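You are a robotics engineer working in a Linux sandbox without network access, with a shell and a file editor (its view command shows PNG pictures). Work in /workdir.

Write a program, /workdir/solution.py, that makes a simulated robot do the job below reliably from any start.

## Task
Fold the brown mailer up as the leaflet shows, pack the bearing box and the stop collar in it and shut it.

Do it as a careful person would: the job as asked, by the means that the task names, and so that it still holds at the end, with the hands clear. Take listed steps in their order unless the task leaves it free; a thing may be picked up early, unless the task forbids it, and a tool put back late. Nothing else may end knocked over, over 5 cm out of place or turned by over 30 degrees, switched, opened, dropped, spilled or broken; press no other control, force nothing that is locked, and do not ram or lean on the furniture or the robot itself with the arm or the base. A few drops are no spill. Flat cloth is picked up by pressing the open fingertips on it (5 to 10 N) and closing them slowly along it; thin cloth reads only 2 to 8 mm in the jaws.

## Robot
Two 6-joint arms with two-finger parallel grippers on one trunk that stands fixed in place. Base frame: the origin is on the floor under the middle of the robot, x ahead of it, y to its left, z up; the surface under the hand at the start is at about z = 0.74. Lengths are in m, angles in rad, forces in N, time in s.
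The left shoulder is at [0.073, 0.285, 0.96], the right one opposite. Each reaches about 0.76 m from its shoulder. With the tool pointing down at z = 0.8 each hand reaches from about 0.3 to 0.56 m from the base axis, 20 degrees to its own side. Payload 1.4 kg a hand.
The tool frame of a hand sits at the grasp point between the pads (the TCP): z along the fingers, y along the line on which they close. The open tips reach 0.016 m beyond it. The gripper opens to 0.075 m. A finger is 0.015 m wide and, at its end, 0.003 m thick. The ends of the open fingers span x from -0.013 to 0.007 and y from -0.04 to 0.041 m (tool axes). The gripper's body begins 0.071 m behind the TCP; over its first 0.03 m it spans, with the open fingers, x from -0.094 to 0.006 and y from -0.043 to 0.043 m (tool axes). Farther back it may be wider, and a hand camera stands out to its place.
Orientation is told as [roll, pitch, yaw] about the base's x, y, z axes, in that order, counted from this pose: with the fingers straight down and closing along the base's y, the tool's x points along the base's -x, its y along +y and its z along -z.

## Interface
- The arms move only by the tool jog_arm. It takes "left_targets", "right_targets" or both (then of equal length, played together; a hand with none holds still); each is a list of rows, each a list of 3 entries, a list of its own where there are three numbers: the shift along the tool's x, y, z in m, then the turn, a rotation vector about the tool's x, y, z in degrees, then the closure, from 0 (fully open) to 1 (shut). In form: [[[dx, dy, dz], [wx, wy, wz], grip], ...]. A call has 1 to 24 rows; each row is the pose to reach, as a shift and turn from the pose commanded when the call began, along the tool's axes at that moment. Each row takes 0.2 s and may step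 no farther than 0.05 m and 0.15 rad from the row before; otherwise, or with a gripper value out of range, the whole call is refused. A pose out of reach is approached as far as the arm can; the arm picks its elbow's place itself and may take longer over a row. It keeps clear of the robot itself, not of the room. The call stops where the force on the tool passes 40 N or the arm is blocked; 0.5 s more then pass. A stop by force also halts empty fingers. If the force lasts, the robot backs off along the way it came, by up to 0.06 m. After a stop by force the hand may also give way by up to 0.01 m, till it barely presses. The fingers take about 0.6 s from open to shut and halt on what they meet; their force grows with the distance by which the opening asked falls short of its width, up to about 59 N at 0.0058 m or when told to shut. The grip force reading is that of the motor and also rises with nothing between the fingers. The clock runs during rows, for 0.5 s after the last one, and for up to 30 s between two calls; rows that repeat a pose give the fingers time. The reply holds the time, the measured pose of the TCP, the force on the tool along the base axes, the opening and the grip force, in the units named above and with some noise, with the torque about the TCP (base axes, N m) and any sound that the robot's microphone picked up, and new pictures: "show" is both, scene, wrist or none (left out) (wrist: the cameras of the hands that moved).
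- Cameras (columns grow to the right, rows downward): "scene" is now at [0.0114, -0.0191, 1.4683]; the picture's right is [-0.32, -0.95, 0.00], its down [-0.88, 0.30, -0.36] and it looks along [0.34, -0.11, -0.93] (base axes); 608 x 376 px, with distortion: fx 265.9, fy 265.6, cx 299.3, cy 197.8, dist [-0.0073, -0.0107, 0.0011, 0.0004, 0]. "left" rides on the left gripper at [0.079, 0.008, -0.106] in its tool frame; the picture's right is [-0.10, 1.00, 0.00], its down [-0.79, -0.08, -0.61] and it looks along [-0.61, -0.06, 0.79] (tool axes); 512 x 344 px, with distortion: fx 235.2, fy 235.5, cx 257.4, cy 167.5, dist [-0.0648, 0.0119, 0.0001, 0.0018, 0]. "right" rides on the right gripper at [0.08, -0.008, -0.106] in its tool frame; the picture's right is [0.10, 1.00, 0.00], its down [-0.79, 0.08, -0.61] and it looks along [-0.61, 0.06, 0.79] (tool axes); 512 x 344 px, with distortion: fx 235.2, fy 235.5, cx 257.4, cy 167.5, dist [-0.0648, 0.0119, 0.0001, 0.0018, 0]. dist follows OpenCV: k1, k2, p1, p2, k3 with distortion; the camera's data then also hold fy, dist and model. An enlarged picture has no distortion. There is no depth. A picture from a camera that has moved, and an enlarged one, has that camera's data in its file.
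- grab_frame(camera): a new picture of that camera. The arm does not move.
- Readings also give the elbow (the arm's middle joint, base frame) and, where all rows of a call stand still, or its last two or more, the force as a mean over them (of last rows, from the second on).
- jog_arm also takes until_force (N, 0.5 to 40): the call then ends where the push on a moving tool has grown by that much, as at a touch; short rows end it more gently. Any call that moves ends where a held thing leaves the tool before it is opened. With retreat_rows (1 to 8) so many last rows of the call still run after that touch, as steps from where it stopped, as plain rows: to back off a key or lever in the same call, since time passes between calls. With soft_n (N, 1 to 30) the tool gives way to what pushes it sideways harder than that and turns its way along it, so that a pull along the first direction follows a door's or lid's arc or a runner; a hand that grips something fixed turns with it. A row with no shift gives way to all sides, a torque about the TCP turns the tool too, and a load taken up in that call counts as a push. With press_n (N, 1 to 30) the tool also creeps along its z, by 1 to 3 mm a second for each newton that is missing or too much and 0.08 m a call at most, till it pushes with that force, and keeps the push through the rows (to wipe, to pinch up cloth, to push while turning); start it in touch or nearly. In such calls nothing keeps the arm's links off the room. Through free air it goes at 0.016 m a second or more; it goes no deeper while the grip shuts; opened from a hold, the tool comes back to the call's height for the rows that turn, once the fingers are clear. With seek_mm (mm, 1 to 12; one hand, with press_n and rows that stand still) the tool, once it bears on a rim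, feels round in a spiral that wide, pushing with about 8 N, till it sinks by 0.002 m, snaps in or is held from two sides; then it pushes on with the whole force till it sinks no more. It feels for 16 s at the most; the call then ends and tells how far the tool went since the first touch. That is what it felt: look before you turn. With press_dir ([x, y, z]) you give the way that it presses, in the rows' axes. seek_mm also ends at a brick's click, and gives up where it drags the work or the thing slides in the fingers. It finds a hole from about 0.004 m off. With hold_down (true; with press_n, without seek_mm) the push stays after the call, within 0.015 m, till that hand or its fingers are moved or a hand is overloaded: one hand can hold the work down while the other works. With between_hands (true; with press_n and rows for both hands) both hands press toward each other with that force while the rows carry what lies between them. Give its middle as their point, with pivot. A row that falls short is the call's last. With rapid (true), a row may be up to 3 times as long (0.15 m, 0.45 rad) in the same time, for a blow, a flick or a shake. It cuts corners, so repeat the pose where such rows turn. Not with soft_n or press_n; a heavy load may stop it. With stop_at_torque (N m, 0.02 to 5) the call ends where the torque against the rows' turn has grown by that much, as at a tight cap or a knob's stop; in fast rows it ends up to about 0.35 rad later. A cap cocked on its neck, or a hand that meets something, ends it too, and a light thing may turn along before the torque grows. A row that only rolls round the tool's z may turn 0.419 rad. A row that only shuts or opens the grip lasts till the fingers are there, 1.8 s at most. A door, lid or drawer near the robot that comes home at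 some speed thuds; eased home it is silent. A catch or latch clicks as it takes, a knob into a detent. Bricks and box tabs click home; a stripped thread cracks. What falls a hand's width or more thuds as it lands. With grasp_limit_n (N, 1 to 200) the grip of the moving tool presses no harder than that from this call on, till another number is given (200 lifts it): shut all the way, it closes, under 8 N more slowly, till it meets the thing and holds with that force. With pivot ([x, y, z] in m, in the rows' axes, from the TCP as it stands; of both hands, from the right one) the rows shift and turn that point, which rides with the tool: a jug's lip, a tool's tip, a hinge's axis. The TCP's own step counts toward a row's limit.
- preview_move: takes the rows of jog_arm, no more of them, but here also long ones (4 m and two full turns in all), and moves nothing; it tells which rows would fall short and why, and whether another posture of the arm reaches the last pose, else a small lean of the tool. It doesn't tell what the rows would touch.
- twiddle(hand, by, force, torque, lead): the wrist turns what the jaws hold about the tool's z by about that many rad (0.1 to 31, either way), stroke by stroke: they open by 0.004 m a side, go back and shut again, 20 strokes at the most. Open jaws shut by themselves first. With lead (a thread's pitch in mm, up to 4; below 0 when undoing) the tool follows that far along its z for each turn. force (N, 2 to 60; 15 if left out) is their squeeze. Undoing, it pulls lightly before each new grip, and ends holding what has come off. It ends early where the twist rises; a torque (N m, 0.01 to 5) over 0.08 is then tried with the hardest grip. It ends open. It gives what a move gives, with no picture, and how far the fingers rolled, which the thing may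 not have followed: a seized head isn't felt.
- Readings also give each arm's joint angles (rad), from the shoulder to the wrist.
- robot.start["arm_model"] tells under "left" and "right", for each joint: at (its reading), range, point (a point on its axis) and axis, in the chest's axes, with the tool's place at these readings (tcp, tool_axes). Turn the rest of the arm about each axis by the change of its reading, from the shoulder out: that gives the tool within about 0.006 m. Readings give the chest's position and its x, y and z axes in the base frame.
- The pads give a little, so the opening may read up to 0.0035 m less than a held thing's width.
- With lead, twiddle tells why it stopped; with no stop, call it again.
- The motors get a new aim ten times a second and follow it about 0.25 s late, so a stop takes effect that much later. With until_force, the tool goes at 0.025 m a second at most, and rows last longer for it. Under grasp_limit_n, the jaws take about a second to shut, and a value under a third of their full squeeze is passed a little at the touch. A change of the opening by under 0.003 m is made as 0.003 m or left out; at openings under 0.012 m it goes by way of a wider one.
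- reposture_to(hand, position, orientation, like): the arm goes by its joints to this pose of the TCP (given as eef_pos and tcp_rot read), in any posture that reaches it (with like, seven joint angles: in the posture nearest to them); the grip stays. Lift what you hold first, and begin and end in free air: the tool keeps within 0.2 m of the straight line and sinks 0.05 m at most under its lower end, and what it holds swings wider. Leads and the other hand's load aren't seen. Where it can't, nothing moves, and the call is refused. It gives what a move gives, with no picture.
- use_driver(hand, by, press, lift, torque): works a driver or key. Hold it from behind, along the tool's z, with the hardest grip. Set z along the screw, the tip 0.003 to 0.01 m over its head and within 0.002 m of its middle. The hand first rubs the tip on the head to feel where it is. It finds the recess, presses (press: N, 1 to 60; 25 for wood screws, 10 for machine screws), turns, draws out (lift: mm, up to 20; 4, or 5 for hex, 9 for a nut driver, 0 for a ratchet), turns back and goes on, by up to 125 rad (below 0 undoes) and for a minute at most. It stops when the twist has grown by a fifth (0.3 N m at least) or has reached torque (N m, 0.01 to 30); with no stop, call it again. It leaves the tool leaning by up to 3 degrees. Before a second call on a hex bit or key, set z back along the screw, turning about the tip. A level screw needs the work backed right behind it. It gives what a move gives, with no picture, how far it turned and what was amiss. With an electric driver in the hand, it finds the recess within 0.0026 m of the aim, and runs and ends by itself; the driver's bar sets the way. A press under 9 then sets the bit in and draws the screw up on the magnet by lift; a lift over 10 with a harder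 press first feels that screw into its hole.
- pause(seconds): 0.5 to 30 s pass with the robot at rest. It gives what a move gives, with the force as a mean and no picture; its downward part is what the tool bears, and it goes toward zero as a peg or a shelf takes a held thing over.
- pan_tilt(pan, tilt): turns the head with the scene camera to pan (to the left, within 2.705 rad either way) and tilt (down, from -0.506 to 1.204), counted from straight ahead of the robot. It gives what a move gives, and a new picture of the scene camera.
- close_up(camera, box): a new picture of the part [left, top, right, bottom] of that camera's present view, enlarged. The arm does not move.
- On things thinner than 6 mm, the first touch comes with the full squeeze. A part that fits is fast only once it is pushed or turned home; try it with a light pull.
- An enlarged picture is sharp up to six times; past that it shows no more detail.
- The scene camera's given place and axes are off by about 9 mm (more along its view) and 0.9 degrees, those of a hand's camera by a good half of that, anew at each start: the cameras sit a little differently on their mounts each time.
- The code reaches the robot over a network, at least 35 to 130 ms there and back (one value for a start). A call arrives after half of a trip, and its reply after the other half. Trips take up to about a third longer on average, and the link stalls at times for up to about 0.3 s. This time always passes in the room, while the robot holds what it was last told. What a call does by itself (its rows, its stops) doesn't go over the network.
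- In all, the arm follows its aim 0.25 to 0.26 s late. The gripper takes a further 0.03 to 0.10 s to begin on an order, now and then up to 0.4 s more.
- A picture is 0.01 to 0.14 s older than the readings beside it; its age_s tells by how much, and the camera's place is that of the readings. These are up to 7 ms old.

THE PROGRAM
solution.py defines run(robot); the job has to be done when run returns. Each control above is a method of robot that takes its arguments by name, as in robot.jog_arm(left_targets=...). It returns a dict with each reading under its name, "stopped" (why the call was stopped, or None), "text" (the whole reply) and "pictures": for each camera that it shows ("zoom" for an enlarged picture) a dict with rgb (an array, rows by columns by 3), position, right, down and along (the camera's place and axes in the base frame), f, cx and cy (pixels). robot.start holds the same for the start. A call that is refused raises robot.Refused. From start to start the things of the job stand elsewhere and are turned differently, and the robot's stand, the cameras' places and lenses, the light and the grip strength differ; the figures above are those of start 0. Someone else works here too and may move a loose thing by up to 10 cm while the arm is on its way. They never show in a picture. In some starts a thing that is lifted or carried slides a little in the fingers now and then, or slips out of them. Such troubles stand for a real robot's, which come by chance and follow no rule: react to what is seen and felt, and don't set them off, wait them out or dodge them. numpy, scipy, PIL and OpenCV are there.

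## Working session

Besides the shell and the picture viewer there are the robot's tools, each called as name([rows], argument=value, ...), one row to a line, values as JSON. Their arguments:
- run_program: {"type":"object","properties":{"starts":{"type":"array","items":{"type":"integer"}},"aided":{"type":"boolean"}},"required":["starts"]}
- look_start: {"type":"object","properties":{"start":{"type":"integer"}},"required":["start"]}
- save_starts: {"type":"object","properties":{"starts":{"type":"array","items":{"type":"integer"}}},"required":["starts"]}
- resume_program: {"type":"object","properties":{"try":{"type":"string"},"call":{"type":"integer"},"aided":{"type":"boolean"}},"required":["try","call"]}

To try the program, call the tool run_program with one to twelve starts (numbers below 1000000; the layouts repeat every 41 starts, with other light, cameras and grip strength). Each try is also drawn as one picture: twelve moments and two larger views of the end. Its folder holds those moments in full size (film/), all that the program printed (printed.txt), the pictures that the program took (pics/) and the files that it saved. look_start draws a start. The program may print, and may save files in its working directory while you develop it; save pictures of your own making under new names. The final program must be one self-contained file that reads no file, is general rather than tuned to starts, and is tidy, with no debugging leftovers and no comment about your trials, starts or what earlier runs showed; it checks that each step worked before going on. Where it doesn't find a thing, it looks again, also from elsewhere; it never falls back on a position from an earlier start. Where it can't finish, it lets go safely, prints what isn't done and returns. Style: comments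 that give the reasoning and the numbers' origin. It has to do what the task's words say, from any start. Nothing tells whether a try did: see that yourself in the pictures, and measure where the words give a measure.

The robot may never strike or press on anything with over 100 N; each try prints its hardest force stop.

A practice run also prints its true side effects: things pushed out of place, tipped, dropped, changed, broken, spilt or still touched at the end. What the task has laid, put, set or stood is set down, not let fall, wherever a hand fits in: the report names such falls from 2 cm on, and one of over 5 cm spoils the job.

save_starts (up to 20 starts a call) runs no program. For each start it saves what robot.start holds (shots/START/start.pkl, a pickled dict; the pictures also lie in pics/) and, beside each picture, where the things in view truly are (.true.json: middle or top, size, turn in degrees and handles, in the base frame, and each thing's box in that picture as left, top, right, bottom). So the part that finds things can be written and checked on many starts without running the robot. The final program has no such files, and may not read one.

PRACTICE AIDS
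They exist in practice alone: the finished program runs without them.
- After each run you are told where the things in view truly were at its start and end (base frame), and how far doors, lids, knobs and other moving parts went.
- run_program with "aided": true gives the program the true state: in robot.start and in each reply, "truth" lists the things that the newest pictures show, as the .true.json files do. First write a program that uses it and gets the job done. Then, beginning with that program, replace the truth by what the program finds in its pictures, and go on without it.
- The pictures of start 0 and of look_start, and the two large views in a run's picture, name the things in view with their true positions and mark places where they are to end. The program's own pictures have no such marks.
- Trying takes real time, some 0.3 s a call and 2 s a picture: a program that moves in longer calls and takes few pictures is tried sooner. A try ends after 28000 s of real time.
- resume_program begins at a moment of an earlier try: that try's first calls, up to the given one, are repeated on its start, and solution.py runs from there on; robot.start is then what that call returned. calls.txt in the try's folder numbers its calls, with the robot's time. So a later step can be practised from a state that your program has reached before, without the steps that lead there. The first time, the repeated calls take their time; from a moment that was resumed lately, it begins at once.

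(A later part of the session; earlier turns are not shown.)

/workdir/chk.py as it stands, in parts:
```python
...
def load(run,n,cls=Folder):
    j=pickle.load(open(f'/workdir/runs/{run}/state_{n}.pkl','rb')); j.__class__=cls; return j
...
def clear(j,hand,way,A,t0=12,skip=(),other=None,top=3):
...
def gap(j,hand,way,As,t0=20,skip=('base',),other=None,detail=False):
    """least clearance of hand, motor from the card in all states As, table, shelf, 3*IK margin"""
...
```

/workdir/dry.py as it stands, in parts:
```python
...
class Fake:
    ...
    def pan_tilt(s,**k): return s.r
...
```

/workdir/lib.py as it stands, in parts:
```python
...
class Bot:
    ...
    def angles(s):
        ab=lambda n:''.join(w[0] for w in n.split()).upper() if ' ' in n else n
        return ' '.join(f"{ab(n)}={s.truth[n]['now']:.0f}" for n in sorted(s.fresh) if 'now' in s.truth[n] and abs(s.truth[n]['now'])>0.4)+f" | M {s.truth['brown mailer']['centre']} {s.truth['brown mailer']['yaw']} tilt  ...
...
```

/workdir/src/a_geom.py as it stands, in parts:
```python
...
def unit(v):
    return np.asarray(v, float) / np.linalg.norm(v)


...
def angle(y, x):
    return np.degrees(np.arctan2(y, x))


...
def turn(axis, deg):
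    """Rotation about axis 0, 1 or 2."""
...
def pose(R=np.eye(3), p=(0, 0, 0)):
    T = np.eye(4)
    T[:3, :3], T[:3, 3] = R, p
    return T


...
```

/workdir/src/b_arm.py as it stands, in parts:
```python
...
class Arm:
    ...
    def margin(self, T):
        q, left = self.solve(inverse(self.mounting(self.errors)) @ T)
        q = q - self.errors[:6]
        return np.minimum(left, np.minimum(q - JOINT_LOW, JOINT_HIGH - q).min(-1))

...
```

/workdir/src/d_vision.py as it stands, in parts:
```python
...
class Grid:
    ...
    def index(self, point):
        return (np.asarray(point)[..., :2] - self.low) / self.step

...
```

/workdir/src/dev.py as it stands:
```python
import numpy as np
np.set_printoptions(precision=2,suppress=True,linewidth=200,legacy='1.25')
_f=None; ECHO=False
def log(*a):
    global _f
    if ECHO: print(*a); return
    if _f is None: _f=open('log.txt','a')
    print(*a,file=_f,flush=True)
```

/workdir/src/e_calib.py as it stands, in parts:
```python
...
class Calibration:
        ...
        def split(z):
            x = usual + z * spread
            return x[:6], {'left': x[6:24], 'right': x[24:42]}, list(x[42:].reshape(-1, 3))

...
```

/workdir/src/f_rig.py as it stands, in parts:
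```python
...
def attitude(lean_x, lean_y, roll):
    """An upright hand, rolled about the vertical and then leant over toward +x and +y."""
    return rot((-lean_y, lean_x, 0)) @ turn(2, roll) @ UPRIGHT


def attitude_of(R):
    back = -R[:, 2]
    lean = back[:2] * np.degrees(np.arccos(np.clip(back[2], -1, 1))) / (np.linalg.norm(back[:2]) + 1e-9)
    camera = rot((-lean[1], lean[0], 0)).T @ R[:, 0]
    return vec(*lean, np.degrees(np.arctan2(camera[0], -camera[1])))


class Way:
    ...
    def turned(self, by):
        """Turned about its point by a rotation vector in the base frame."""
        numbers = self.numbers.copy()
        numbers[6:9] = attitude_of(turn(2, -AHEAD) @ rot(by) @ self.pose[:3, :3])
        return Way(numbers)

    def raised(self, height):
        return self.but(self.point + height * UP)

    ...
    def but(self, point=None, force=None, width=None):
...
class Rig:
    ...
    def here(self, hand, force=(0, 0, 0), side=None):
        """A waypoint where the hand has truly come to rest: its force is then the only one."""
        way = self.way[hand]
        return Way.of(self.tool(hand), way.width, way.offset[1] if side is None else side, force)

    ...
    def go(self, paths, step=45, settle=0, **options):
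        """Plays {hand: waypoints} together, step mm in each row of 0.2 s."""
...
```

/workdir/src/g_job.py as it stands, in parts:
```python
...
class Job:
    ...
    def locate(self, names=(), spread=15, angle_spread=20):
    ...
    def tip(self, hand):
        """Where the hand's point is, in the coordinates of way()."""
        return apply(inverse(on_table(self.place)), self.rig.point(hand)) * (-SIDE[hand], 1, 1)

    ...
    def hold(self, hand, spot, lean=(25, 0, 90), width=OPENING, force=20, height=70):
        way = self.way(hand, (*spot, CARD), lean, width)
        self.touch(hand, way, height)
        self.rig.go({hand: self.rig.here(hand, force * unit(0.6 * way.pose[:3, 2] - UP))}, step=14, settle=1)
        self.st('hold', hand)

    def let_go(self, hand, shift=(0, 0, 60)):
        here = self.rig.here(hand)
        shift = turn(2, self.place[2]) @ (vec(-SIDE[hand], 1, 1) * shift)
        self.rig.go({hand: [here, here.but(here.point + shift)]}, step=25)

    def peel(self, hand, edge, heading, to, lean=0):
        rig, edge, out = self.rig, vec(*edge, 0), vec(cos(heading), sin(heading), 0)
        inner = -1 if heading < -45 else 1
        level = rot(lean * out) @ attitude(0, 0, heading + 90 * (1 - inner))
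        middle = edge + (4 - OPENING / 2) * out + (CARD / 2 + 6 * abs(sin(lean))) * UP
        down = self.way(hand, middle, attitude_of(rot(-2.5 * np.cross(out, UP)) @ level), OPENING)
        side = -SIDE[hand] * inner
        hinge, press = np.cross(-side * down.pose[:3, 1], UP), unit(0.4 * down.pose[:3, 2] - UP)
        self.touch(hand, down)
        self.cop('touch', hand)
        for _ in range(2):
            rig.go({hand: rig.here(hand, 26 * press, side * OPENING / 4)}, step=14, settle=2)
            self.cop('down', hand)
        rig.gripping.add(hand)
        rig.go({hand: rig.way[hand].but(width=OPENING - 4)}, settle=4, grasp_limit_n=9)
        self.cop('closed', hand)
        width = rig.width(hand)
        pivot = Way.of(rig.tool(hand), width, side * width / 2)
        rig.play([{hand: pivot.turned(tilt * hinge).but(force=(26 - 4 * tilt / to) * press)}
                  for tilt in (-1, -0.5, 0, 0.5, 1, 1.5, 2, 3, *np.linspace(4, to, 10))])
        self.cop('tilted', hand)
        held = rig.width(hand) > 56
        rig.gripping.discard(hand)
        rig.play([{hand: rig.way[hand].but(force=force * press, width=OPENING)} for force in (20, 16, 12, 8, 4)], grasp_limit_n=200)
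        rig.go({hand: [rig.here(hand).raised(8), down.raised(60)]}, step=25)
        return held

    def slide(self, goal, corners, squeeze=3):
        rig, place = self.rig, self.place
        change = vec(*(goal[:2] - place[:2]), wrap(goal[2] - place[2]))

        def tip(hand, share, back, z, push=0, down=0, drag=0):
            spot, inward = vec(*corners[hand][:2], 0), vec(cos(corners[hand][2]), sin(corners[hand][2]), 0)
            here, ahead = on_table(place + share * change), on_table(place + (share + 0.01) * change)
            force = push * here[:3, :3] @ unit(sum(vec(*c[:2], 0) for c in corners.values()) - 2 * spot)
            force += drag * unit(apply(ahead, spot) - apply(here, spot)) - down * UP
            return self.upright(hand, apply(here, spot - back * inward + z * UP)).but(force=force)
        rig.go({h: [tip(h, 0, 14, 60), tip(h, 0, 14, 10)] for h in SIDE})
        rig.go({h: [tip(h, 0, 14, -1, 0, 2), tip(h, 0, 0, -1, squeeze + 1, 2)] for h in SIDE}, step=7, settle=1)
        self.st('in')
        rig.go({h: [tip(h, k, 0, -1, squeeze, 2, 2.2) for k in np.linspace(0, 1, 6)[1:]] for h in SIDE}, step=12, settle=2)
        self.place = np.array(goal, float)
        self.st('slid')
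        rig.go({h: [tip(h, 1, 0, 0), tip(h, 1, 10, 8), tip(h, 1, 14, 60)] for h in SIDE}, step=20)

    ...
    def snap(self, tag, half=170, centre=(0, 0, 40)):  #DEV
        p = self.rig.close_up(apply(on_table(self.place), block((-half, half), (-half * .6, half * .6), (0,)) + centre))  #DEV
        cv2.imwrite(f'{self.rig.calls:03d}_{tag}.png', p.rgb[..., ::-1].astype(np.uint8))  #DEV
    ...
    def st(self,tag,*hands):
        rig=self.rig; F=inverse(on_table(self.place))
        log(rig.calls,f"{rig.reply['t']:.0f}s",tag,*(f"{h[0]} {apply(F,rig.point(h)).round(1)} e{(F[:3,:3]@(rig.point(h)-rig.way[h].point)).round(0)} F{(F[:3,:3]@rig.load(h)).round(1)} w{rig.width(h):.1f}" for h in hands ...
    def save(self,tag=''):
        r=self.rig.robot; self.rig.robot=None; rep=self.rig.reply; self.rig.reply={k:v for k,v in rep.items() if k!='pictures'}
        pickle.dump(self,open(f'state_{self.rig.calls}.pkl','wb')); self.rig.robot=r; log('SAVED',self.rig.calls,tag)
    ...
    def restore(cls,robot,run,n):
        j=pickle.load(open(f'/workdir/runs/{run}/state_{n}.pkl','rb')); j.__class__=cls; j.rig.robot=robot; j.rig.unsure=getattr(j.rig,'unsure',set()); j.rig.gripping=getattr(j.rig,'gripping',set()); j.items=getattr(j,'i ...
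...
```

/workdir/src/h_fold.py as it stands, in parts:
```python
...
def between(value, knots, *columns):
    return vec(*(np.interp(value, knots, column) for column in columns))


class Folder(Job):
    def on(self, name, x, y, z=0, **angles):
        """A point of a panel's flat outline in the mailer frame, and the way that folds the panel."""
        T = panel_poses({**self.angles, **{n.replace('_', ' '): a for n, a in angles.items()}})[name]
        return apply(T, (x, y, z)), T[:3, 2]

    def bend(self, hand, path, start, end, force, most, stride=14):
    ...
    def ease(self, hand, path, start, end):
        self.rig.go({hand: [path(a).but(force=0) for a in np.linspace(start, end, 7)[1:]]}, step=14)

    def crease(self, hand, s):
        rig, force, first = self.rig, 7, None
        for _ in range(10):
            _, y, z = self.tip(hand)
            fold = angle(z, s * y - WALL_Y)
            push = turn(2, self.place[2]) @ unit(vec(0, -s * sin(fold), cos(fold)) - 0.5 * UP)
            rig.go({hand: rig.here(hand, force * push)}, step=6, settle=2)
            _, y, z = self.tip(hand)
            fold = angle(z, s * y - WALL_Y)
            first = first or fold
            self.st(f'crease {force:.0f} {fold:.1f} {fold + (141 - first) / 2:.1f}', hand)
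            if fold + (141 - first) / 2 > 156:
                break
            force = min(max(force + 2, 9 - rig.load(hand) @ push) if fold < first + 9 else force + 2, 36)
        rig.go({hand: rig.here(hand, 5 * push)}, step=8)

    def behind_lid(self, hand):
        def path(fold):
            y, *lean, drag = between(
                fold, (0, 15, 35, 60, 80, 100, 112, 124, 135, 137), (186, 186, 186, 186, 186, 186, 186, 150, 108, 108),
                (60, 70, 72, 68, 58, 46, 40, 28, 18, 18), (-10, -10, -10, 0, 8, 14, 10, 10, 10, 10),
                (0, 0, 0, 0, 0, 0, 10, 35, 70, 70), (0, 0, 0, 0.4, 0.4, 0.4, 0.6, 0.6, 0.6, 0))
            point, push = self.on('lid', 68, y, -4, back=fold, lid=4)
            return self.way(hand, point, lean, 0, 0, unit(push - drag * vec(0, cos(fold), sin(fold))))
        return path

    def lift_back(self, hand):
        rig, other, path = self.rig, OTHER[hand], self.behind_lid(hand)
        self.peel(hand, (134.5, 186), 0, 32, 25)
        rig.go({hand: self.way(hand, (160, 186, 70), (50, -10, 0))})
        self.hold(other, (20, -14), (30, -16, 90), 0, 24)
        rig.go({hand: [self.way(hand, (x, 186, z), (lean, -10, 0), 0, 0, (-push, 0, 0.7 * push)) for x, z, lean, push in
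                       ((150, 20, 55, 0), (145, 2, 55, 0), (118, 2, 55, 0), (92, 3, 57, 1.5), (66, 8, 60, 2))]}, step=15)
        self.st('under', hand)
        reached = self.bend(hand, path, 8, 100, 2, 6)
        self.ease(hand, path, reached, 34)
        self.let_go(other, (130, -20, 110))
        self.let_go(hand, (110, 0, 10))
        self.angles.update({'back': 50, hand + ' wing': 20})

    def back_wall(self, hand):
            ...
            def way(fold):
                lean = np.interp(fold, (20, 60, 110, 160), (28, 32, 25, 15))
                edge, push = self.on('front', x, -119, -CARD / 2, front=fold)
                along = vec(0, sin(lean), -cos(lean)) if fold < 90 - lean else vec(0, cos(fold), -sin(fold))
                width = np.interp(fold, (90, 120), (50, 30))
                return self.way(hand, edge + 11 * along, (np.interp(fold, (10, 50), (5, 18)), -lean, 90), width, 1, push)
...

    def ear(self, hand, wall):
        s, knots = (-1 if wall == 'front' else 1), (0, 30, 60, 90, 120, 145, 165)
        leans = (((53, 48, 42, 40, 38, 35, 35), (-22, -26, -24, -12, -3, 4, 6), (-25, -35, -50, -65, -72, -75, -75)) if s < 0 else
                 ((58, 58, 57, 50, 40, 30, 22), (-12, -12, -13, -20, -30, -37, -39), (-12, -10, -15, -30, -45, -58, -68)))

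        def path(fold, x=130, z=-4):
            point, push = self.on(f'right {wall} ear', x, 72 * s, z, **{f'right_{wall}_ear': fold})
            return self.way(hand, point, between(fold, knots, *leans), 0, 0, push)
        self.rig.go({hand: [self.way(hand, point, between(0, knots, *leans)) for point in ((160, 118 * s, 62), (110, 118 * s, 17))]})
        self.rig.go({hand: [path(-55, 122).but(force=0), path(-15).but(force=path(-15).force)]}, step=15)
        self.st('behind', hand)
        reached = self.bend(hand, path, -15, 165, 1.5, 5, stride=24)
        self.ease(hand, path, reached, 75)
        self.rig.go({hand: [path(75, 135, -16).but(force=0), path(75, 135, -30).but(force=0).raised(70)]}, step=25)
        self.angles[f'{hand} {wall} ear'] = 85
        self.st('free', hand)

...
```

```bash
cd /workdir; cat > p5.py <<'E'
from chk import *
from itertools import product
j=load('048_start17',133)
def peelways(j,hand,edge,heading,to,lean,op):
    edge,out=vec(*edge,0),vec(cos(heading),sin(heading),0); inner=-1 if heading<-45 else 1
    level=rot(lean*out)@attitude(0,0,heading+90*(1-inner)); middle=edge+(4-op/2)*out+(CARD/2+6*abs(sin(lean)))*UP
    down=j.way(hand,middle,attitude_of(level),op); side=-SIDE[hand]*inner; hinge=np.cross(-side*down.pose[:3,1],UP)
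    pv=Way.of(down.pose,op,side*op/2)
    return [down.raised(60)]+[pv.turned(t*hinge) for t in (0,to/2,to)]
for place in ((425,0,-90),(450,0,-90)):
  j.place=vec(*place)
  for back,lid in ((88,-25),(88,-15)):
    A={'back':back,'lid':lid,'right wing':22,'front':88,**{f'{s} {w} ear':85 for s in('left','right') for w in('back','front')}}
    for lean in (0,12,20):
      for to in (30,36):
        print(place,back,lid,lean,to,[gap(j,'right',w,[A],t0=25,skip=('base','right inner','right top','right outer'),detail=True) for w in peelways(j,'right',(223,-3),0,to,lean,64)][2:])
E
python3 p5.py
```

```text
(425, 0, -90) 88 -25 0 30 [{'card': 3, 'motor': -2, 'tab': 19, 'shelf': 99, 'ik': 99}, {'card': 0, 'motor': -30, 'tab': 29, 'shelf': 99, 'ik': 60}]
(425, 0, -90) 88 -25 0 36 [{'card': 1, 'motor': -6, 'tab': 22, 'shelf': 99, 'ik': 93}, {'card': 0, 'motor': -31, 'tab': 27, 'shelf': 99, 'ik': 39}]
(425, 0, -90) 88 -25 12 30 [{'card': 0, 'motor': 18, 'tab': 19, 'shelf': 99, 'ik': 99}, {'card': 0, 'motor': 12, 'tab': 35, 'shelf': 99, 'ik': 99}]
(425, 0, -90) 88 -25 12 36 [{'card': 1, 'motor': 17, 'tab': 22, 'shelf': 99, 'ik': 99}, {'card': 0, 'motor': 8, 'tab': 32, 'shelf': 99, 'ik': 99}]
(425, 0, -90) 88 -25 20 30 [{'card': 2, 'motor': 39, 'tab': 19, 'shelf': 99, 'ik': 99}, {'card': 3, 'motor': 41, 'tab': 35, 'shelf': 99, 'ik': 99}]
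(425, 0, -90) 88 -25 20 36 [{'card': 3, 'motor': 39, 'tab': 22, 'shelf': 99, 'ik': 99}, {'card': 0, 'motor': 36, 'tab': 30, 'shelf': 99, 'ik': 99}]
(425, 0, -90) 88 -15 0 30 [{'card': 2, 'motor': -1, 'tab': 19, 'shelf': 99, 'ik': 99}, {'card': -1, 'motor': -28, 'tab': 29, 'shelf': 99, 'ik': 60}]
(425, 0, -90) 88 -15 0 36 [{'card': 1, 'motor': -4, 'tab': 22, 'shelf': 99, 'ik': 93}, {'card': 0, 'motor': -30, 'tab': 27, 'shelf': 99, 'ik': 39}]
(425, 0, -90) 88 -15 12 30 [{'card': 2, 'motor': 12, 'tab': 19, 'shelf': 99, 'ik': 99}, {'card': 0, 'motor': -6, 'tab': 35, 'shelf': 99, 'ik': 99}]
(425, 0, -90) 88 -15 12 36 [{'card': 1, 'motor': 7, 'tab': 22, 'shelf': 99, 'ik': 99}, {'card': 0, 'motor': -9, 'tab': 32, 'shelf': 99, 'ik': 99}]
(425, 0, -90) 88 -15 20 30 [{'card': 0, 'motor': 29, 'tab': 19, 'shelf': 99, 'ik': 99}, {'card': -1, 'motor': 23, 'tab': 35, 'shelf': 99, 'ik': 99}]
(425, 0, -90) 88 -15 20 36 [{'card': 0, 'motor': 28, 'tab': 22, 'shelf': 99, 'ik': 99}, {'card': 0, 'motor': 20, 'tab': 30, 'shelf': 99, 'ik': 99}]
(450, 0, -90) 88 -25 0 30 [{'card': 3, 'motor': -1, 'tab': 19, 'shelf': 99, 'ik': 86}, {'card': 0, 'motor': -31, 'tab': 29, 'shelf': 99, 'ik': 44}]
(450, 0, -90) 88 -25 0 36 [{'card': 1, 'motor': -5, 'tab': 22, 'shelf': 99, 'ik': 79}, {'card': 0, 'motor': -31, 'tab': 27, 'shelf': 99, 'ik': 21}]
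(450, 0, -90) 88 -25 12 30 [{'card': 0, 'motor': 19, 'tab': 19, 'shelf': 99, 'ik': 99}, {'card': 0, 'motor': 12, 'tab': 35, 'shelf': 99, 'ik': 99}]
(450, 0, -90) 88 -25 12 36 [{'card': 1, 'motor': 17, 'tab': 22, 'shelf': 99, 'ik': 99}, {'card': 0, 'motor': 7, 'tab': 32, 'shelf': 99, 'ik': 90}]
(450, 0, -90) 88 -25 20 30 [{'card': 2, 'motor': 39, 'tab': 19, 'shelf': 99, 'ik': 99}, {'card': 3, 'motor': 41, 'tab': 35, 'shelf': 99, 'ik': 99}]
(450, 0, -90) 88 -25 20 36 [{'card': 3, 'motor': 39, 'tab': 22, 'shelf': 99, 'ik': 99}, {'card': 0, 'motor': 35, 'tab': 30, 'shelf': 99, 'ik': 99}]
(450, 0, -90) 88 -15 0 30 [{'card': 2, 'motor': 0, 'tab': 19, 'shelf': 99, 'ik': 86}, {'card': -1, 'motor': -29, 'tab': 29, 'shelf': 99, 'ik': 44}]
(450, 0, -90) 88 -15 0 36 [{'card': 1, 'motor': -4, 'tab': 22, 'shelf': 99, 'ik': 79}, {'card': 0, 'motor': -30, 'tab': 27, 'shelf': 99, 'ik': 21}]
(450, 0, -90) 88 -15 12 30 [{'card': 2, 'motor': 12, 'tab': 19, 'shelf': 99, 'ik': 99}, {'card': 0, 'motor': -7, 'tab': 35, 'shelf': 99, 'ik': 99}]
(450, 0, -90) 88 -15 12 36 [{'card': 1, 'motor': 7, 'tab': 22, 'shelf': 99, 'ik': 99}, {'card': 0, 'motor': -9, 'tab': 32, 'shelf': 99, 'ik': 90}]
(450, 0, -90) 88 -15 20 30 [{'card': 0, 'motor': 29, 'tab': 19, 'shelf': 99, 'ik': 99}, {'card': -1, 'motor': 22, 'tab': 35, 'shelf': 99, 'ik': 99}]
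(450, 0, -90) 88 -15 20 36 [{'card': 0, 'motor': 28, 'tab': 22, 'shelf': 99, 'ik': 99}, {'card': 0, 'motor': 19, 'tab': 30, 'shelf': 99, 'ik': 99}]
```

```bash
cd /workdir; cat >> p5.py <<'E'
E
sed -i '/^for place in/,$d' p5.py; cat > p6.py <<'E'
from p5 import *
j.place=vec(435,0,-90)
for back,lid in ((88,-25),(88,-35)):
    A={'back':back,'lid':lid,'right wing':22,'front':88,**{f'{s} {w} ear':85 for s in('left','right') for w in('back','front')}}; j.angles=A
    for edge in ((223,-3),(226,-29)):
     for lean in (12,24):
        W=peelways(j,'right',edge,0,30,lean,64)
        print(back,lid,edge,lean,*[clear(j,'right',w,A,25,skip=('base','right inner','right top','right outer')).split(']')[2] for w in W[2:]])
E
python3 p6.py
```

```text
88 -25 (223, -3) 12  RW=0@137 m:RW=15 RBE=25@85 | tab=19 ik=51  RW=0@119 RBE=5@97 RFE=7@84 | tab=35 ik=38
88 -25 (223, -3) 24  RW=8@123 RFE=26@84 RBE=28@94 | tab=19 ik=63  RBE=5@94 RFE=7@86 RW=11@127 | tab=33 ik=52
88 -25 (226, -29) 12  RW=9@126 m:RW=27 RFE=29@76 | tab=19 ik=54  RBE=7@105 RW=8@123 RFE=8@87 | tab=35 ik=41
88 -25 (226, -29) 24  RFE=29@79 front=31@84 RW=32@123 | tab=19 ik=56  RFE=7@91 front=14@85 RBE=16@94 | tab=33 ik=51
88 -35 (223, -3) 12  RW=0@133 RBE=25@85 m:RW=26 | tab=19 ik=51  RW=-0@133 RBE=5@97 RFE=7@84 | tab=35 ik=38
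88 -35 (223, -3) 24  RW=13@123 RFE=26@84 RBE=28@94 | tab=19 ik=63  RBE=5@94 RFE=7@86 RW=14@123 | tab=33 ik=52
88 -35 (226, -29) 12  RW=13@126 RFE=29@76 RBE=29@105 | tab=19 ik=54  RBE=7@105 RFE=8@87 RW=10@125 | tab=35 ik=41
88 -35 (226, -29) 24  RFE=29@79 front=31@84 RBE=37@94 | tab=19 ik=56  RFE=7@91 front=14@85 RBE=16@94 | tab=33 ik=51
```

```bash
cd /workdir; python3 - <<'E'
import re
s=open('src/h_fold.py').read()
a=s.index("    def crease(self"); b=s.index("    def ear(self")
new='''    def crease(self, hand, s):
        rig, force, first = self.rig, 7, None
        for _ in range(10):
            _, y, z = self.tip(hand)
            fold = angle(z, s * y - WALL_Y)
            push = turn(2, self.place[2]) @ unit(vec(0, -s * sin(fold), cos(fold)) - 0.5 * UP)
            rig.go({hand: rig.here(hand, force * push)}, step=6, settle=2)
            _, y, z = self.tip(hand)
            fold = angle(z, s * y - WALL_Y)
            first = first or fold
            self.st(f'crease {force:.0f} {fold:.1f} {fold + (141 - first) / 2:.1f}', hand)
            if fold + (141 - first) / 2 > 156:
                break
            force = min(max(force + 2, 9 - rig.load(hand) @ push) if fold < first + 9 else force + 2, 36)
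        return push

    def behind_lid(self, hand):
        def path(fold):
            x, y, *lean, drag = between(
                fold, (0, 15, 35, 60, 80, 100, 112, 124, 135, 137),
                (68, 68, 68, 68, 68, 68, 64, 54, 42, 42), (186, 186, 186, 186, 186, 186, 186, 150, 106, 106),
                (60, 70, 72, 68, 58, 46, 40, 30, 24, 24), (-10, -10, -10, 0, 8, 14, 10, 12, 16, 16),
                (0, 0, 0, 0, 0, 0, 10, 35, 62, 62), (0, 0, 0, 0.4, 0.4, 0.4, 0.6, 0.6, 0.6, 0))
            point, push = self.on('lid', x, y, -4, back=fold, lid=4)
            return self.way(hand, point, lean, 0, 0, unit(push - drag * vec(0, cos(fold), sin(fold))))
        return path

    def lift_back(self, hand):
        rig, other, path = self.rig, OTHER[hand], self.behind_lid(hand)
        self.peel(hand, (134.5, 186), 0, 32, 25)
        rig.go({hand: self.way(hand, (160, 186, 70), (50, -10, 0))})
        self.hold(other, (20, -14), (30, -16, 90), 0, 24)
        rig.go({hand: [self.way(hand, (x, 186, z), (lean, -10, 0), 0, 0, (-push, 0, 0.7 * push)) for x, z, lean, push in
                       ((150, 20, 55, 0), (145, 2, 55, 0), (118, 2, 55, 0), (92, 3, 57, 1.5), (66, 8, 60, 2))]}, step=15)
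        self.st('under', hand)
        reached = self.bend(hand, path, 8, 100, 2, 6)
        self.ease(hand, path, reached, 34)
        self.let_go(other, (130, -20, 110))
        self.let_go(hand, (110, 0, 10))
        self.angles.update({'back': 50, hand + ' wing': 20})

    def astride_front(self, hand, x):
        def path(fold):
            lean = np.interp(fold, (20, 60, 110, 160), (28, 32, 25, 15))
            edge, push = self.on('front', x, -119, -CARD / 2, front=fold)
            along = vec(0, sin(lean), -cos(lean)) if fold < 90 - lean else vec(0, cos(fold), -sin(fold))
            width = np.interp(fold, (90, 120), (50, 30))
            return self.way(hand, edge + 11 * along, (np.interp(fold, (10, 50), (5, 18)), -lean, 90), width, 1, push)
        return path

    def lift_front(self, hand):
        rig, other, path = self.rig, OTHER[hand], self.astride_front(hand, 55)
        self.peel(hand, (55, -119), -90, 33, -18)
        rig.go({hand: self.way(hand, (55, -135, 70), (5, -28, 90), 50, 1)})
        self.hold(other, (55, -2), (28, 0, 90), 55, 28)
        rig.go({hand: [self.way(hand, p, (5, -28, 90), 50, 1) for p in ((55, -130, 3), (55, -116, 3))]}, step=25)
        self.st('under', hand)
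        reached = self.bend(hand, path, 8, 76, 3, 9)
        self.ease(hand, path, reached, 20)
        self.let_go(other, (110, 0, 90))
        self.let_go(hand, (0, -20, 70))
        self.angles['front'] = 35

    def fold_back(self, hand):
        rig, other, path = self.rig, OTHER[hand], self.behind_lid(hand)
        self.hold(other, (168, 0), (40, 0, 90), OPENING, 30)
        rig.go({hand: [self.way(hand, (180, 40, 110), (40, -10, 40)), self.way(hand, (170, 165, 76), (70, -10, 0)),
                       path(36).but(force=0)]})
        self.angles['back'] = 0  #DEV
        self.bend(hand, path, 44, 134, 0.5, 6, 12)
        push = self.crease(hand, 1)

        def under_tuck(fold, x=55, z=4):
            point, closing = self.on('tuck', x, 255, z, back=156, lid=-fold)
            return self.way(other, point, between(fold, (20, 56), (56, 62), (-10, -40), (75, 90)), 0, 0, -closing)
        self.let_go(other, (20, -30, 50))
        rig.go({other: [under_tuck(-9, 190).but(force=0), under_tuck(-9).but(force=0)]})
        self.snap('tuck')
        reached = self.bend(other, under_tuck, -6, 56, 1.5, 7)
        self.snap('opened')
        self.ease(other, under_tuck, reached, 15)
        self.let_go(other, (130, -20, 10))
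        rig.go({hand: rig.here(hand, 5 * push)}, step=8)
        self.angles['lid'] = -25

        def behind_wall(fold):
            point, _ = self.on('back', 42, 106, -4, back=fold)
            return self.way(hand, point, between(fold, (80, 136), (62, 24), (22, 16), (10, 62)))
        self.ease(hand, behind_wall, 145, 82)
        self.let_go(hand, (140, 25, 10))
        self.angles.update({'back': 92, 'left back ear': -38, 'right back ear': -38})

    def fold_front(self, hand):
        rig, other, path = self.rig, OTHER[hand], self.astride_front(hand, -35)
        self.hold(other, (168, 0), (40, 0, 90), OPENING, 30, height=90)
        rig.go({hand: [path(20).but(force=0).raised(70), path(20).but(force=0)]}, step=25)
        self.bend(hand, path, 30, 138, 1, 8)
        push = self.crease(hand, -1)
        rig.go({hand: rig.here(hand, 5 * push)}, step=8)
        self.ease(hand, path, 136, 78)
        self.let_go(hand)
        self.let_go(other)
        self.angles.update({'front': 92, 'left front ear': -38, 'right front ear': -38})

'''
s=s[:a]+new+s[b:]
open('src/h_fold.py','w').write(s)
s=open('src/g_job.py').read()
s=s.replace("def peel(self, hand, edge, heading, to, lean=0):","def peel(self, hand, edge, heading, to, lean=0, opening=OPENING):")
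a=s.index("    def peel("); b=s.index("    def slide(")
body=s[a:b]; head,rest=body.split('\n',1)
rest=rest.replace('OPENING','opening').replace("rig.width(hand) > 56","rig.width(hand) > opening - 19")
s=s[:a]+head+'\n'+rest+s[b:]
open('src/g_job.py','w').write(s)
E
cat > solution.py <<'E'
import sys; sys.path.insert(0,'/workdir/src')
from h_fold import *
def run(robot):
    j=Folder.restore(robot,'048_start17',133); rig=j.rig; R,Lh='right','left'; j.angles={'back':45,'right wing':21}
    j.slide(vec(415,0,-90),{R:(146,-63,135),Lh:(-146,-63,45)}); j.rest(); j.locate(['back']); j.save()
    j.lift_front(R); j.rest(); j.locate(['back','front']); j.save()
    j.fold_back(R); j.rest(); j.locate(['back','lid']); j.snap('back'); j.save()
    j.fold_front(R); j.rest(); j.locate(['back','front']); j.snap('front'); j.save()
    robot.pan_tilt(pan=2.5,tilt=-0.5)
E
./dry.py
cat > p6.py <<'E'
from chk import *
j=load('048_start17',133); j.place=vec(425,0,-90)
A={'back':156,'lid':0,'right wing':22,'front':37,'left back ear':-60,'right back ear':-60}; j.angles=A
def under_tuck(fold, x=55, z=4):
    point, closing = j.on('tuck', x, 255, z, back=156, lid=-fold)
    return j.way('left', point, between(fold, (20, 56), (56, 62), (-10, -40), (75, 90)), 0, 0, -closing)
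pin=j.behind_lid('right')(135); p,_=j.on('back',42,106,-3); pin=j.way('right',p,(24,16,62))
for x in (190,140,100,55): print(clear(j,'left',under_tuck(-9,x),A,other=pin))
for f in (0,20,40,56): print(f,clear(j,'left',under_tuck(f),{**A,'lid':-f},t0=25,other=pin),'||',clear(j,'right',pin,{**A,'lid':-f},skip=('back',)))
for f in (145,130,115,100,90,82):
    p,_=j.on('back',42,106,-4,back=f); w=j.way('right',p,between(f, (80, 136), (62, 24), (22, 16), (10, 62)))
    print(f,clear(j,'right',w,{**A,'back':max(f,92),'lid':-28,'right back ear':-38},t0=15))
for k in (.3,.6,1): print(clear(j,'right',w.but(w.point+k*turn(2,-90)@vec(140,25,10)),{**A,'back':92,'lid':-28,'right back ear':-38},t0=0))
E
python3 p6.py
```

```text
REACH 164 right -13.0 [ -5.  81.  34.  56. -70.   2.]
[-190 -133   58] [-56 -10 -75]  | tab=34 ik=23 hands=234
[-140 -133   58] [-56 -10 -75]  | tab=34 ik=18 hands=195
[-100 -133   58] [-56 -10 -75] tuck=23@23 lid=33@12 LFE=34@12 | tab=34 ik=17 hands=168
[ -55 -133   58] [-56 -10 -75] tuck=-1@37 lid=27@17 front=31@12 | tab=34 ik=19 hands=145
0 [ -55 -126   79] [-56 -10 -75] tuck=1@28 lid=29@29 LW=33@29 | tab=55 ik=22 hands=147 || [42 12 24] [24 16 62] lid=12@12 base=28@12 RBE=31@91 | tab=59 ik=16
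20 [ -55 -101  118] [-56 -10 -75] tuck=0@26 lid=32@29 LW=36@29 | tab=94 ik=31 hands=136 || [42 12 24] [24 16 62] lid=12@12 base=28@12 RBE=31@91 | tab=59 ik=16
40 [-55 -64 147] [-59 -27 -83] tuck=-1@29 lid=35@29 | tab=101 ik=23 hands=108 || [42 12 24] [24 16 62] lid=12@12 base=28@12 RBE=31@91 | tab=59 ik=16
56 [-55 -29 160] [-62 -40 -90] tuck=9@28 lid=33@26 LW=38@26 | tab=97 ik=19 hands=80 || [42 12 24] [24 16 62] lid=7@91 tuck=18@113 RW=19@104 | tab=59 ik=16
145 [42 18 33] [24 16 62] lid=12@18 back=13@18 RW=32@18 | tab=68 ik=13
130 [42 28 42] [28 17 56] lid=8@18 back=10@18 RW=18@138 | tab=75 ik=5
115 [42 39 48] [38 18 42] lid=-0@96 RW=2@104 back=7@18 | tab=74 ik=-16
100 [42 52 51] [48 20 29] lid=-1@91 RW=-0@111 back=4@18 | tab=62 ik=-25
90 [42 60 51] [55 21 19] RW=-1@70 lid=-0@52 RBE=1@91 | tab=52 ik=-34
82 [42 67 50] [61 22 12] RBE=-0@89 RW=2@91 lid=6@91 | tab=33 ik=-42
[84 75 53] [61 22 12] RBE=2@35 back=13@6 lid=16@6 | tab=36 ik=-50
[126  82  56] [61 22 12] RBE=1@3 RW=38@6 | tab=39 ik=-60
[182  92  60] [61 22 12]  | tab=43 ik=-76Traceback (most recent call last):
  File "/workdir/./dry.py", line 47, in <module>
    os.chdir('/tmp/dry'); runpy.run_path('/workdir/solution.py')['run'](fake); print('dry ok, t=%.0f'%fake.r['t'])
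                          ~~~~~~~~~~~~~~~~~~~~~~~~~~~~~~~~~~~~~~~~~~~~~^^^^^^
  File "/workdir/solution.py", line 7, in run
    j.fold_back(R); j.rest(); j.locate(['back','lid']); j.snap('back'); j.save()
    ~~~~~~~~~~~^^^
  File "/workdir/src/h_fold.py", line 97, in fold_back
    rig.go({hand: [self.way(hand, (180, 40, 110), (40, -10, 40)), self.way(hand, (170, 165, 76), (70, -10, 0)),
    ~~~~~~^^^^^^^^^^^^^^^^^^^^^^^^^^^^^^^^^^^^^^^^^^^^^^^^^^^^^^^^^^^^^^^^^^^^^^^^^^^^^^^^^^^^^^^^^^^^^^^^^^^^^
                   path(36).but(force=0)]})
                   ^^^^^^^^^^^^^^^^^^^^^^^^
  File "/workdir/src/f_rig.py", line 141, in go
    self.play(rows + rows[-1:] * settle, **options)
    ~~~~~~~~~^^^^^^^^^^^^^^^^^^^^^^^^^^^^^^^^^^^^^^
  File "/workdir/src/f_rig.py", line 153, in play
    self.check(rows)  #DEV
    ~~~~~~~~~~^^^^^^
  File "/workdir/./dry.py", line 35, in check
    oldcheck(rig,rows); j=JOB[0] if JOB else None
    ~~~~~~~~^^^^^^^^^^
  File "/workdir/src/f_rig.py", line 235, in check
    if m<-4: raise Failed('reach')
             ^^^^^^^^^^^^^^^^^^^^^
a_geom.Failed: reach
```

```bash
cd /workdir; python3 - <<'E'
s=open('src/h_fold.py').read()
s=s.replace("def behind_lid(self, hand):","def behind_lid(self, hand, lid=4):")
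s=s.replace("                fold, (0, 15, 35, 60, 80, 100, 112, 124, 135, 137),","                fold + lid - 4, (0, 15, 35, 60, 80, 100, 112, 124, 135, 137),")
s=s.replace("back=fold, lid=4)","back=fold, lid=lid)")
a=s.index("\n        def behind_wall"); b=s.index("        self.angles.update({'back': 92, 'left back")
s=s[:a]+"        self.ease(hand, self.behind_lid(hand, -26), 152, 82)\n        self.let_go(hand, (100, -5, 10))\n"+s[b:]
s=s.replace("def under_tuck(fold, x=55, z=4)","def under_tuck(fold, x=58, z=4)")
open('src/h_fold.py','w').write(s)
E
cat > p6.py <<'E'
from chk import *
j=load('048_start17',133)
for pl in ((415,0,-90),(430,0,-90),(425,0,-100),(425,-30,-100),(425,20,-100)):
  j.place=vec(*pl); p=j.behind_lid('right'); q=j.behind_lid('right',-26); m=lambda w:int(j.rig.arms['right'].margin(w.pose))
  print(pl,[m(p(f)) for f in (30,36,44,60,80,100,112,124,135)],[m(q(f)) for f in (140,128,116,105,93,82)],[m(j.way('right',(x,y,z),(lx,ly,0))) for x,y,z,lx,ly in ((170,165,76,70,-10),(160,160,66,66,-25),(150,155,60,66,-30))])
j.place=vec(425,0,-95); A={'back':44,'right wing':21,'front':37}
w=p(36); print(j.way('right',(0,0,0),(0,0,0)).point)
for pt in ((170,165,76),(150,165,74),(120,165,74),(68,163,74)):
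  for l in ((70,-10,0),(66,-25,0),(66,-25,-20),(62,-35,-20)):
    print(clear(j,'right',j.way('right',pt,l),A))
E
python3 p6.py
```

```text
(415, 0, -90) [19, 19, 19, 20, 18, 13, 26, 24, 13] [33, 24, 28, 26, 21, 19] [-12, 22, 25]
(430, 0, -90) [8, 15, 11, 7, 2, 7, 22, 20, 0] [30, 20, 23, 26, 21, 19] [-26, 23, 25]
(425, 0, -100) [24, 24, 23, 23, 29, 32, 40, 34, 23] [45, 38, 32, 28, 24, 23] [18, 28, 31]
(425, -30, -100) [22, 21, 21, 21, 29, 28, 37, 33, 24] [44, 38, 32, 27, 22, 21] [17, 25, 28]
(425, 20, -100) [26, 25, 25, 24, 30, 35, 42, 35, 22] [46, 38, 33, 29, 25, 25] [19, 29, 33]
[425.   0. 740.]
[170 165  76] [ 70 -10   0]  | tab=58 ik=18
[170 165  76] [ 66 -25   0]  | tab=57 ik=25
[170 165  76] [ 66 -25 -20]  | tab=58 ik=24
[170 165  76] [ 62 -35 -20]  | tab=57 ik=31
[150 165  74] [ 70 -10   0]  | tab=56 ik=18
[150 165  74] [ 66 -25   0]  | tab=55 ik=26
[150 165  74] [ 66 -25 -20]  | tab=56 ik=26
[150 165  74] [ 62 -35 -20] RW=37@18 | tab=55 ik=33
[120 165  74] [ 70 -10   0] RW=25@35 | tab=56 ik=20
[120 165  74] [ 66 -25   0] RW=20@35 | tab=55 ik=29
[120 165  74] [ 66 -25 -20] RW=20@35 | tab=56 ik=28
[120 165  74] [ 62 -35 -20] RW=17@35 | tab=55 ik=36
[ 68 163  74] [ 70 -10   0] RW=-1@61 lid=6@22 tuck=33@47 | tab=56 ik=23
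[ 68 163  74] [ 66 -25   0] RW=-1@47 lid=3@25 tuck=30@37 | tab=55 ik=34
[ 68 163  74] [ 66 -25 -20] RW=-1@49 lid=2@25 tuck=38@29 | tab=56 ik=33
[ 68 163  74] [ 62 -35 -20] RW=-1@67 lid=1@25 RBE=34@91 | tab=55 ik=41
```

```bash
cd /workdir; sed -i 's/self.way(hand, (170, 165, 76), (70, -10, 0))/self.way(hand, (160, 165, 70), (66, -25, 0))/' src/h_fold.py; sed -i 's/vec(415,0,-90)/vec(412,0,-95)/' solution.py; ./dry.py
```

```text
NEAR 151 {'shelf right': 9}
LID 164 {'hand right': 2} ['run:7', 'fold_back:97']
dry ok, t=411
```

```bash
cd /workdir; sed -i 's/vec(412,0,-95)/vec(417,0,-95)/' solution.py; ./dry.py
```

```text
NEAR 151 {'shelf right': 14}
LID 164 {'hand right': 2} ['run:7', 'fold_back:97']
dry ok, t=411
```

resume_program(try="048_start17", call=133, aided=true)

```text
start 17: the program crashed; ended at 354 s after 63 calls; force stops 0; side effects: none; picture: runs/049_start17/film.png
truly, at the start (base frame, m): brown mailer middle [0.416, -0.052, 0.741], turned -105.0 degrees; bearing box middle [0.534, 0.222, 0.749], turned 45.0 degrees; brown mailer inside top [0.42, -0.053, 0.743], turned -105.0 degrees; stop collar middle [0.528, -0.239, 0.748], turned 26.0 degrees; brown mailer right inner wall middle [0.367, -0.24, 0.742], turned to -0.0 degrees (shut 90.0, open 0.0); brown mailer right wall top middle [0.376, -0.207, 0.742], turned to -0.0 degrees (shut 90.0, open 0.0); brown mailer right outer wall middle [0.385, -0.173, 0.742], turned to 0.0 degrees (shut 90.0, open 0.0); brown mailer right front ear middle [0.303, -0.141, 0.742], turned to 0.0 degrees (shut 90.0, open 0.0); brown mailer left inner wall middle [0.465, 0.136, 0.742], turned to 0.0 degrees (shut 90.0, open 0.0)
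truly, at the end (base frame, m): brown mailer middle [0.378, -0.01, 0.741], turned -100.0 degrees; bearing box middle [0.431, 0.495, 0.749], turned 45.0 degrees; brown mailer inside top [0.382, -0.011, 0.743], turned -100.0 degrees; stop collar middle [0.423, -0.498, 0.748], turned 27.0 degrees; brown mailer right lid wing middle [0.385, -0.117, 0.856], turned to 17.5 degrees (shut 90.0, open 0.0); brown mailer right inner wall middle [0.343, -0.201, 0.742], turned to 0.4 degrees (shut 90.0, open 0.0); brown mailer left lid wing middle [0.429, 0.087, 0.857], turned to 0.0 degrees (shut 90.0, open 0.0); brown mailer right wall top middle [0.349, -0.168, 0.742], turned to 0.4 degrees (shut 90.0, open 0.0); brown mailer left inner wall middle [0.413, 0.181, 0.742], turned to 0.4 degrees (shut 90.0, open 0.0); brown mailer right back ear middle [0.426, -0.128, 0.774], turned to -45.2 degrees (shut 90.0, open 0.0); brown mailer left front ear middle [0.319, 0.117, 0.759], turned to 0.1 degrees (shut 90.0, open 0.0); brown mailer left wall top middle [0.406, 0.147, 0.742], turned to -0.4 degrees (shut 90.0, open 0.0); brown mailer right outer wall middle [0.356, -0.133, 0.741], turned to -0.0 degrees (shut 90.0, open 0.0); brown mailer right front ear middle [0.277, -0.109, 0.758], turned to -1.5 degrees (shut 90.0, open 0.0); brown mailer tuck flap middle [0.393, -0.013, 0.938], turned to -1.0 degrees (shut 90.0, open 0.0); brown mailer left outer wall middle [0.4, 0.113, 0.742], turned to 0.0 degrees (shut 90.0, open 0.0)
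truly, parts that move: brown mailer right inner wall turns from 90 (shut) to 0 (open) degrees: -0 at the start, -0 to 0.4 on the way, 0.4 at the end; brown mailer right wall top turns from 90 (shut) to 0 (open) degrees: -0 at the start, -0 to 0.4 on the way, 0.4 at the end; brown mailer right outer wall turns from 90 (shut) to 0 (open) degrees: 0 at the start, -0.2 to 0.7 on the way, -0 at the end; brown mailer right front ear turns from 90 (shut) to 0 (open) degrees: 0 at the start, -1.5 to 0.4 on the way, -1.5 at the end; brown mailer left inner wall turns from 90 (shut) to 0 (open) degrees: 0 at the start, 0 to 0.8 on the way, 0.4 at the end; brown mailer right back ear turns from 90 (shut) to 0 (open) degrees: 0.1 at the start, -78.8 to 0.1 on the way, -45.2 at the end; brown mailer left wall top turns from 90 (shut) to 0 (open) degrees: 0.2 at the start, -0.5 to 1.2 on the way, -0.4 at the end; brown mailer right lid wing turns from 90 (shut) to 0 (open) degrees: 0 at the start, 0 to 47.7 on the way, 17.5 at the end
Traceback (most recent call last):
  File "solution.py", line 7, in run
    j.fold_back(R); j.rest(); j.locate(['back','lid']); j.snap('back'); j.save()
                              ~~~~~~~~^^^^^^^^^^^^^^^^
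  File "/workdir/src/g_job.py", line 123, in locate
    raise Missed('the mailer is not where it was')
a_geom.Missed: the mailer is not where it was
```

```bash
cd /workdir; X='touch|down|closed' ./rr 90 | cut -c1-190
```

```text
/workdir/runs/049_start17/
135 243s in l [-148.6 -69.1 -1.1] e[-3 -6 -0] F[-3.7 0.3 0] w0.0 r [153.2 -72.3 -0.5] e[7 -9 1] F[5.6 -0.8 2] w0.0 | BW=44 M[346, -58, 741] -92.0
136 246s slid l [-158.1 -57.8 -0.2] e[-12 5 1] F[-4.6 -1.8 0.8] w0.0 r [144.5 -54.6 -0.8] e[-2 8 0] F[5.8 -1.4 0.2] w0.0 | BW=38 M[431, 4, 742] -94.0
locate [430.1 1.5 -94 35.8] moved [13.1 1.5 1] 240 0.95 | RLW=21 M[426, 0, 741] -95.0
SAVED 139 
145 tilted cop -43 F [-5.8 10.8 -18.5] tips [55.2 -107.4 41.3] [56 -50.3 7.5] w66.3 g 7.1 | BW=38 FW=35 RLW=21 M[427, 0, 741] -94.0
151 278s hold l [-52.8 0.6 4.1] e[2 1 -0] F[-4.6 1.1 26.1] w56.6 | BW=38 FW=13 M[427, 0, 741] -94.0
152 280s under r [56.3 -116.8 4.3] e[1 -1 1] F[0.7 -1.8 1.8] w49.9 | BW=38 FW=13 M[427, 0, 741] -94.0
153 281s bend 25 f3.0 r [52.3 -108.3 16.5] e[-3 2 3] F[-1.3 -0.7 -1.2] w50.1 | BW=38 FW=23 M[427, 0, 741] -94.0
154 282s bend 36 f2.6 r [53 -102.9 27.3] e[-2 -2 -3] F[-0.8 -1.6 -1.6] w50.2 | BW=38 FW=35 M[427, 0, 741] -94.0
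155 283s bend 46 f3.1 r [51.8 -95.7 36.3] e[-3 -4 -3] F[-1.3 -2.1 -2.7] w50.3 | BW=38 FW=46 M[427, 0, 741] -94.0
156 285s bend 56 f3.7 r [52.9 -86.8 43.5] e[-2 -3 -2] F[0.1 -3.9 -1.5] w50.3 | BW=38 FW=56 M[427, 0, 741] -94.0
157 286s bend 72 f4.2 r [53.6 -73.7 49.7] e[-1 2 0] F[-0.4 -2.9 -3.1] w50.3 | BW=38 FW=71 M[427, 0, 741] -94.0
158 286s bend 79 f4.0 r [54.9 -67.6 51.6] e[-0 -1 -0] F[0.9 -3.4 -1.8] w50.3 | BW=38 FW=78 M[427, 0, 741] -94.0
locate [431.6 1.5 -93.7 35.8 36.5] moved [1.4 -0.1 0.3] 226 0.89 | RLW=21 M[427, 0, 741] -94.0
SAVED 163 
166 304s hold l [-165.3 5.2 6] e[3 4 -0] F[-5.6 3.3 28.3] w74.5 | BW=38 FW=38 M[427, 0, 742] -94.0
168 309s bend 55 f0.5 r [69.6 128.9 105.3] e[2 0 -4] F[-0.4 0.6 -0.3] w0.0 | BW=55 LIW=1 LOW=2 LWT=1 RLW=23 TF=-1 M[427, 0, 750] -94.0 tilt 4
169 310s bend 66 f0.7 r [70.7 106 115.6] e[3 -0 -5] F[0.1 0.1 -0.8] w0.0 | BW=68 LIW=1 LOW=2 LWT=1 lid=1 RLW=21 TF=-1 M[427, 0, 749] -94.0 tilt 4
170 311s bend 77 f0.6 r [69.9 83.7 122.4] e[2 1 -6] F[0.2 0.5 -0.1] w0.0 | BW=79 LIW=1 LOW=2 LWT=1 lid=2 RLW=21 TF=-1 M[427, 0, 749] -94.0 tilt 4
171 312s bend 86 f0.5 r [70.1 64.2 128] e[2 6 -3] F[-0.6 3.8 -0.9] w0.0 | BW=89 lid=3 RLW=21 ROW=1 TF=-1 M[427, 0, 742] -94.0
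172 314s bend 97 f1.1 r [70.1 39.8 125.4] e[2 2 -4] F[0.1 -1 -0.5] w0.0 | BW=98 lid=4 RLW=21 ROW=1 TF=-1 M[427, 0, 742] -94.0
173 315s bend 107 f1.0 r [66.6 19.1 121.7] e[2 5 -2] F[-0 1.9 0.4] w0.0 | BW=108 lid=4 RLW=21 ROW=1 TF=-1 M[427, 0, 742] -94.0
174 316s bend 119 f1.3 r [59.6 8.1 98.1] e[1 4 1] F[0.5 0.1 -0.1] w0.0 | BW=117 lid=4 RLW=21 ROW=1 TF=-1 M[427, 0, 742] -94.0
175 318s bend 131 f1.6 r [48.9 25.3 56.1] e[3 9 2] F[1.8 0.2 1] w0.0 | BW=122 lid=2 RLW=21 ROW=1 M[427, 0, 742] -94.0
176 320s crease 7 130.1 135.5 r [49.5 15.2 49.1] e[1 -10 -7] F[-0.2 2.7 1.9] w0.0 | BW=135 LBE=-1 lid=2 RBE=-1 RLW=21 M[427, 0, 742] -94.0
177 322s crease 12 136.2 141.7 r [52 10.6 44.1] e[3 -5 -5] F[-0.8 5.5 7.9] w0.0 | BW=142 LBE=-10 lid=2 RBE=-10 RLW=21 M[427, 0, 742] -94.0
178 324s crease 19 141.8 147.2 r [52.2 6.1 39.7] e[0 -4 -4] F[-1.2 7.1 14.3] w0.0 | BW=147 LBE=-23 lid=2 RBE=-23 RLW=21 M[426, 0, 741] -94.0
179 326s crease 21 145.6 151.1 r [52.2 3.2 36.5] e[0 -3 -3] F[-0.9 7.3 17] w0.0 | BW=150 LBE=-32 lid=2 RBE=-32 RLW=21 M[426, 0, 741] -94.0
180 327s crease 23 148.7 154.2 r [52.6 1.2 33.6] e[0 -2 -3] F[-1.4 7.1 18.2] w0.0 | BW=153 LBE=-43 lid=2 RBE=-43 RLW=21 M[426, 0, 741] -94.0
181 328s crease 25 155.9 161.4 r [52 -3 26.6] e[-1 -4 -7] F[-2.4 7.2 20] w0.0 | BW=160 LBE=-66 lid=2 RBE=-66 RLW=21 M[426, 0, 741] -94.0
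185 334s bend 12 f1.5 l [-54.8 -110.2 101.2] e[3 8 6] F[0.4 0.6 -1.2] w0.0 | BW=163 FW=35 lid=2 RBE=-79 RFE=-2 RLW=18 TF=-1 M[397, -13, 741] -93.0
186 336s bend 25 f0.2 l [-58 -91.7 126.2] e[0 -0 -2] F[-0.6 0.5 -1.7] w0.0 | BW=163 FW=35 lid=2 RBE=-79 RFE=-2 RLW=18 TF=-1 M[397, -13, 741] -93.0
187 337s bend 41 f0.5 l [-58.1 -62.5 147.8] e[-0 4 2] F[0.5 0.9 0] w0.0 | BW=163 FW=35 LBE=-79 lid=2 RBE=-79 RFE=-2 RLW=18 M[397, -13, 741] -93.0
188 338s bend 56 f0.0 l [-58.5 -29.1 163.5] e[-1 2 4] F[-0.7 0.8 -0.2] w0.0 | BW=163 FW=35 LBE=-79 lid=2 RBE=-79 RFE=-2 RLW=18 TF=-1 M[397, -13, 741] -93.0
locate [425 12.8 -91.1 87.5 -22.7] moved [-6.5 11.3 2.6] 19 0.07 | RBE=-45 RFE=-2 RLW=18 TF=-1 M[378, -10, 741] -100.0
28.05:21
```

```bash
cd /workdir; ./vv 2 0.8; sed -n '180,190p' runs/049_start17/calls.txt | cut -c1-200
```

```text
180 327.2 s jog_arm
181 328.5 s jog_arm
182 330.7 s jog_arm
183 332.5 s jog_arm
184 332.6 s close_up
185 334.2 s jog_arm
186 335.6 s jog_arm
187 336.9 s jog_arm
188 338.3 s jog_arm
189 338.4 s close_up
190 341.2 s jog_arm
```

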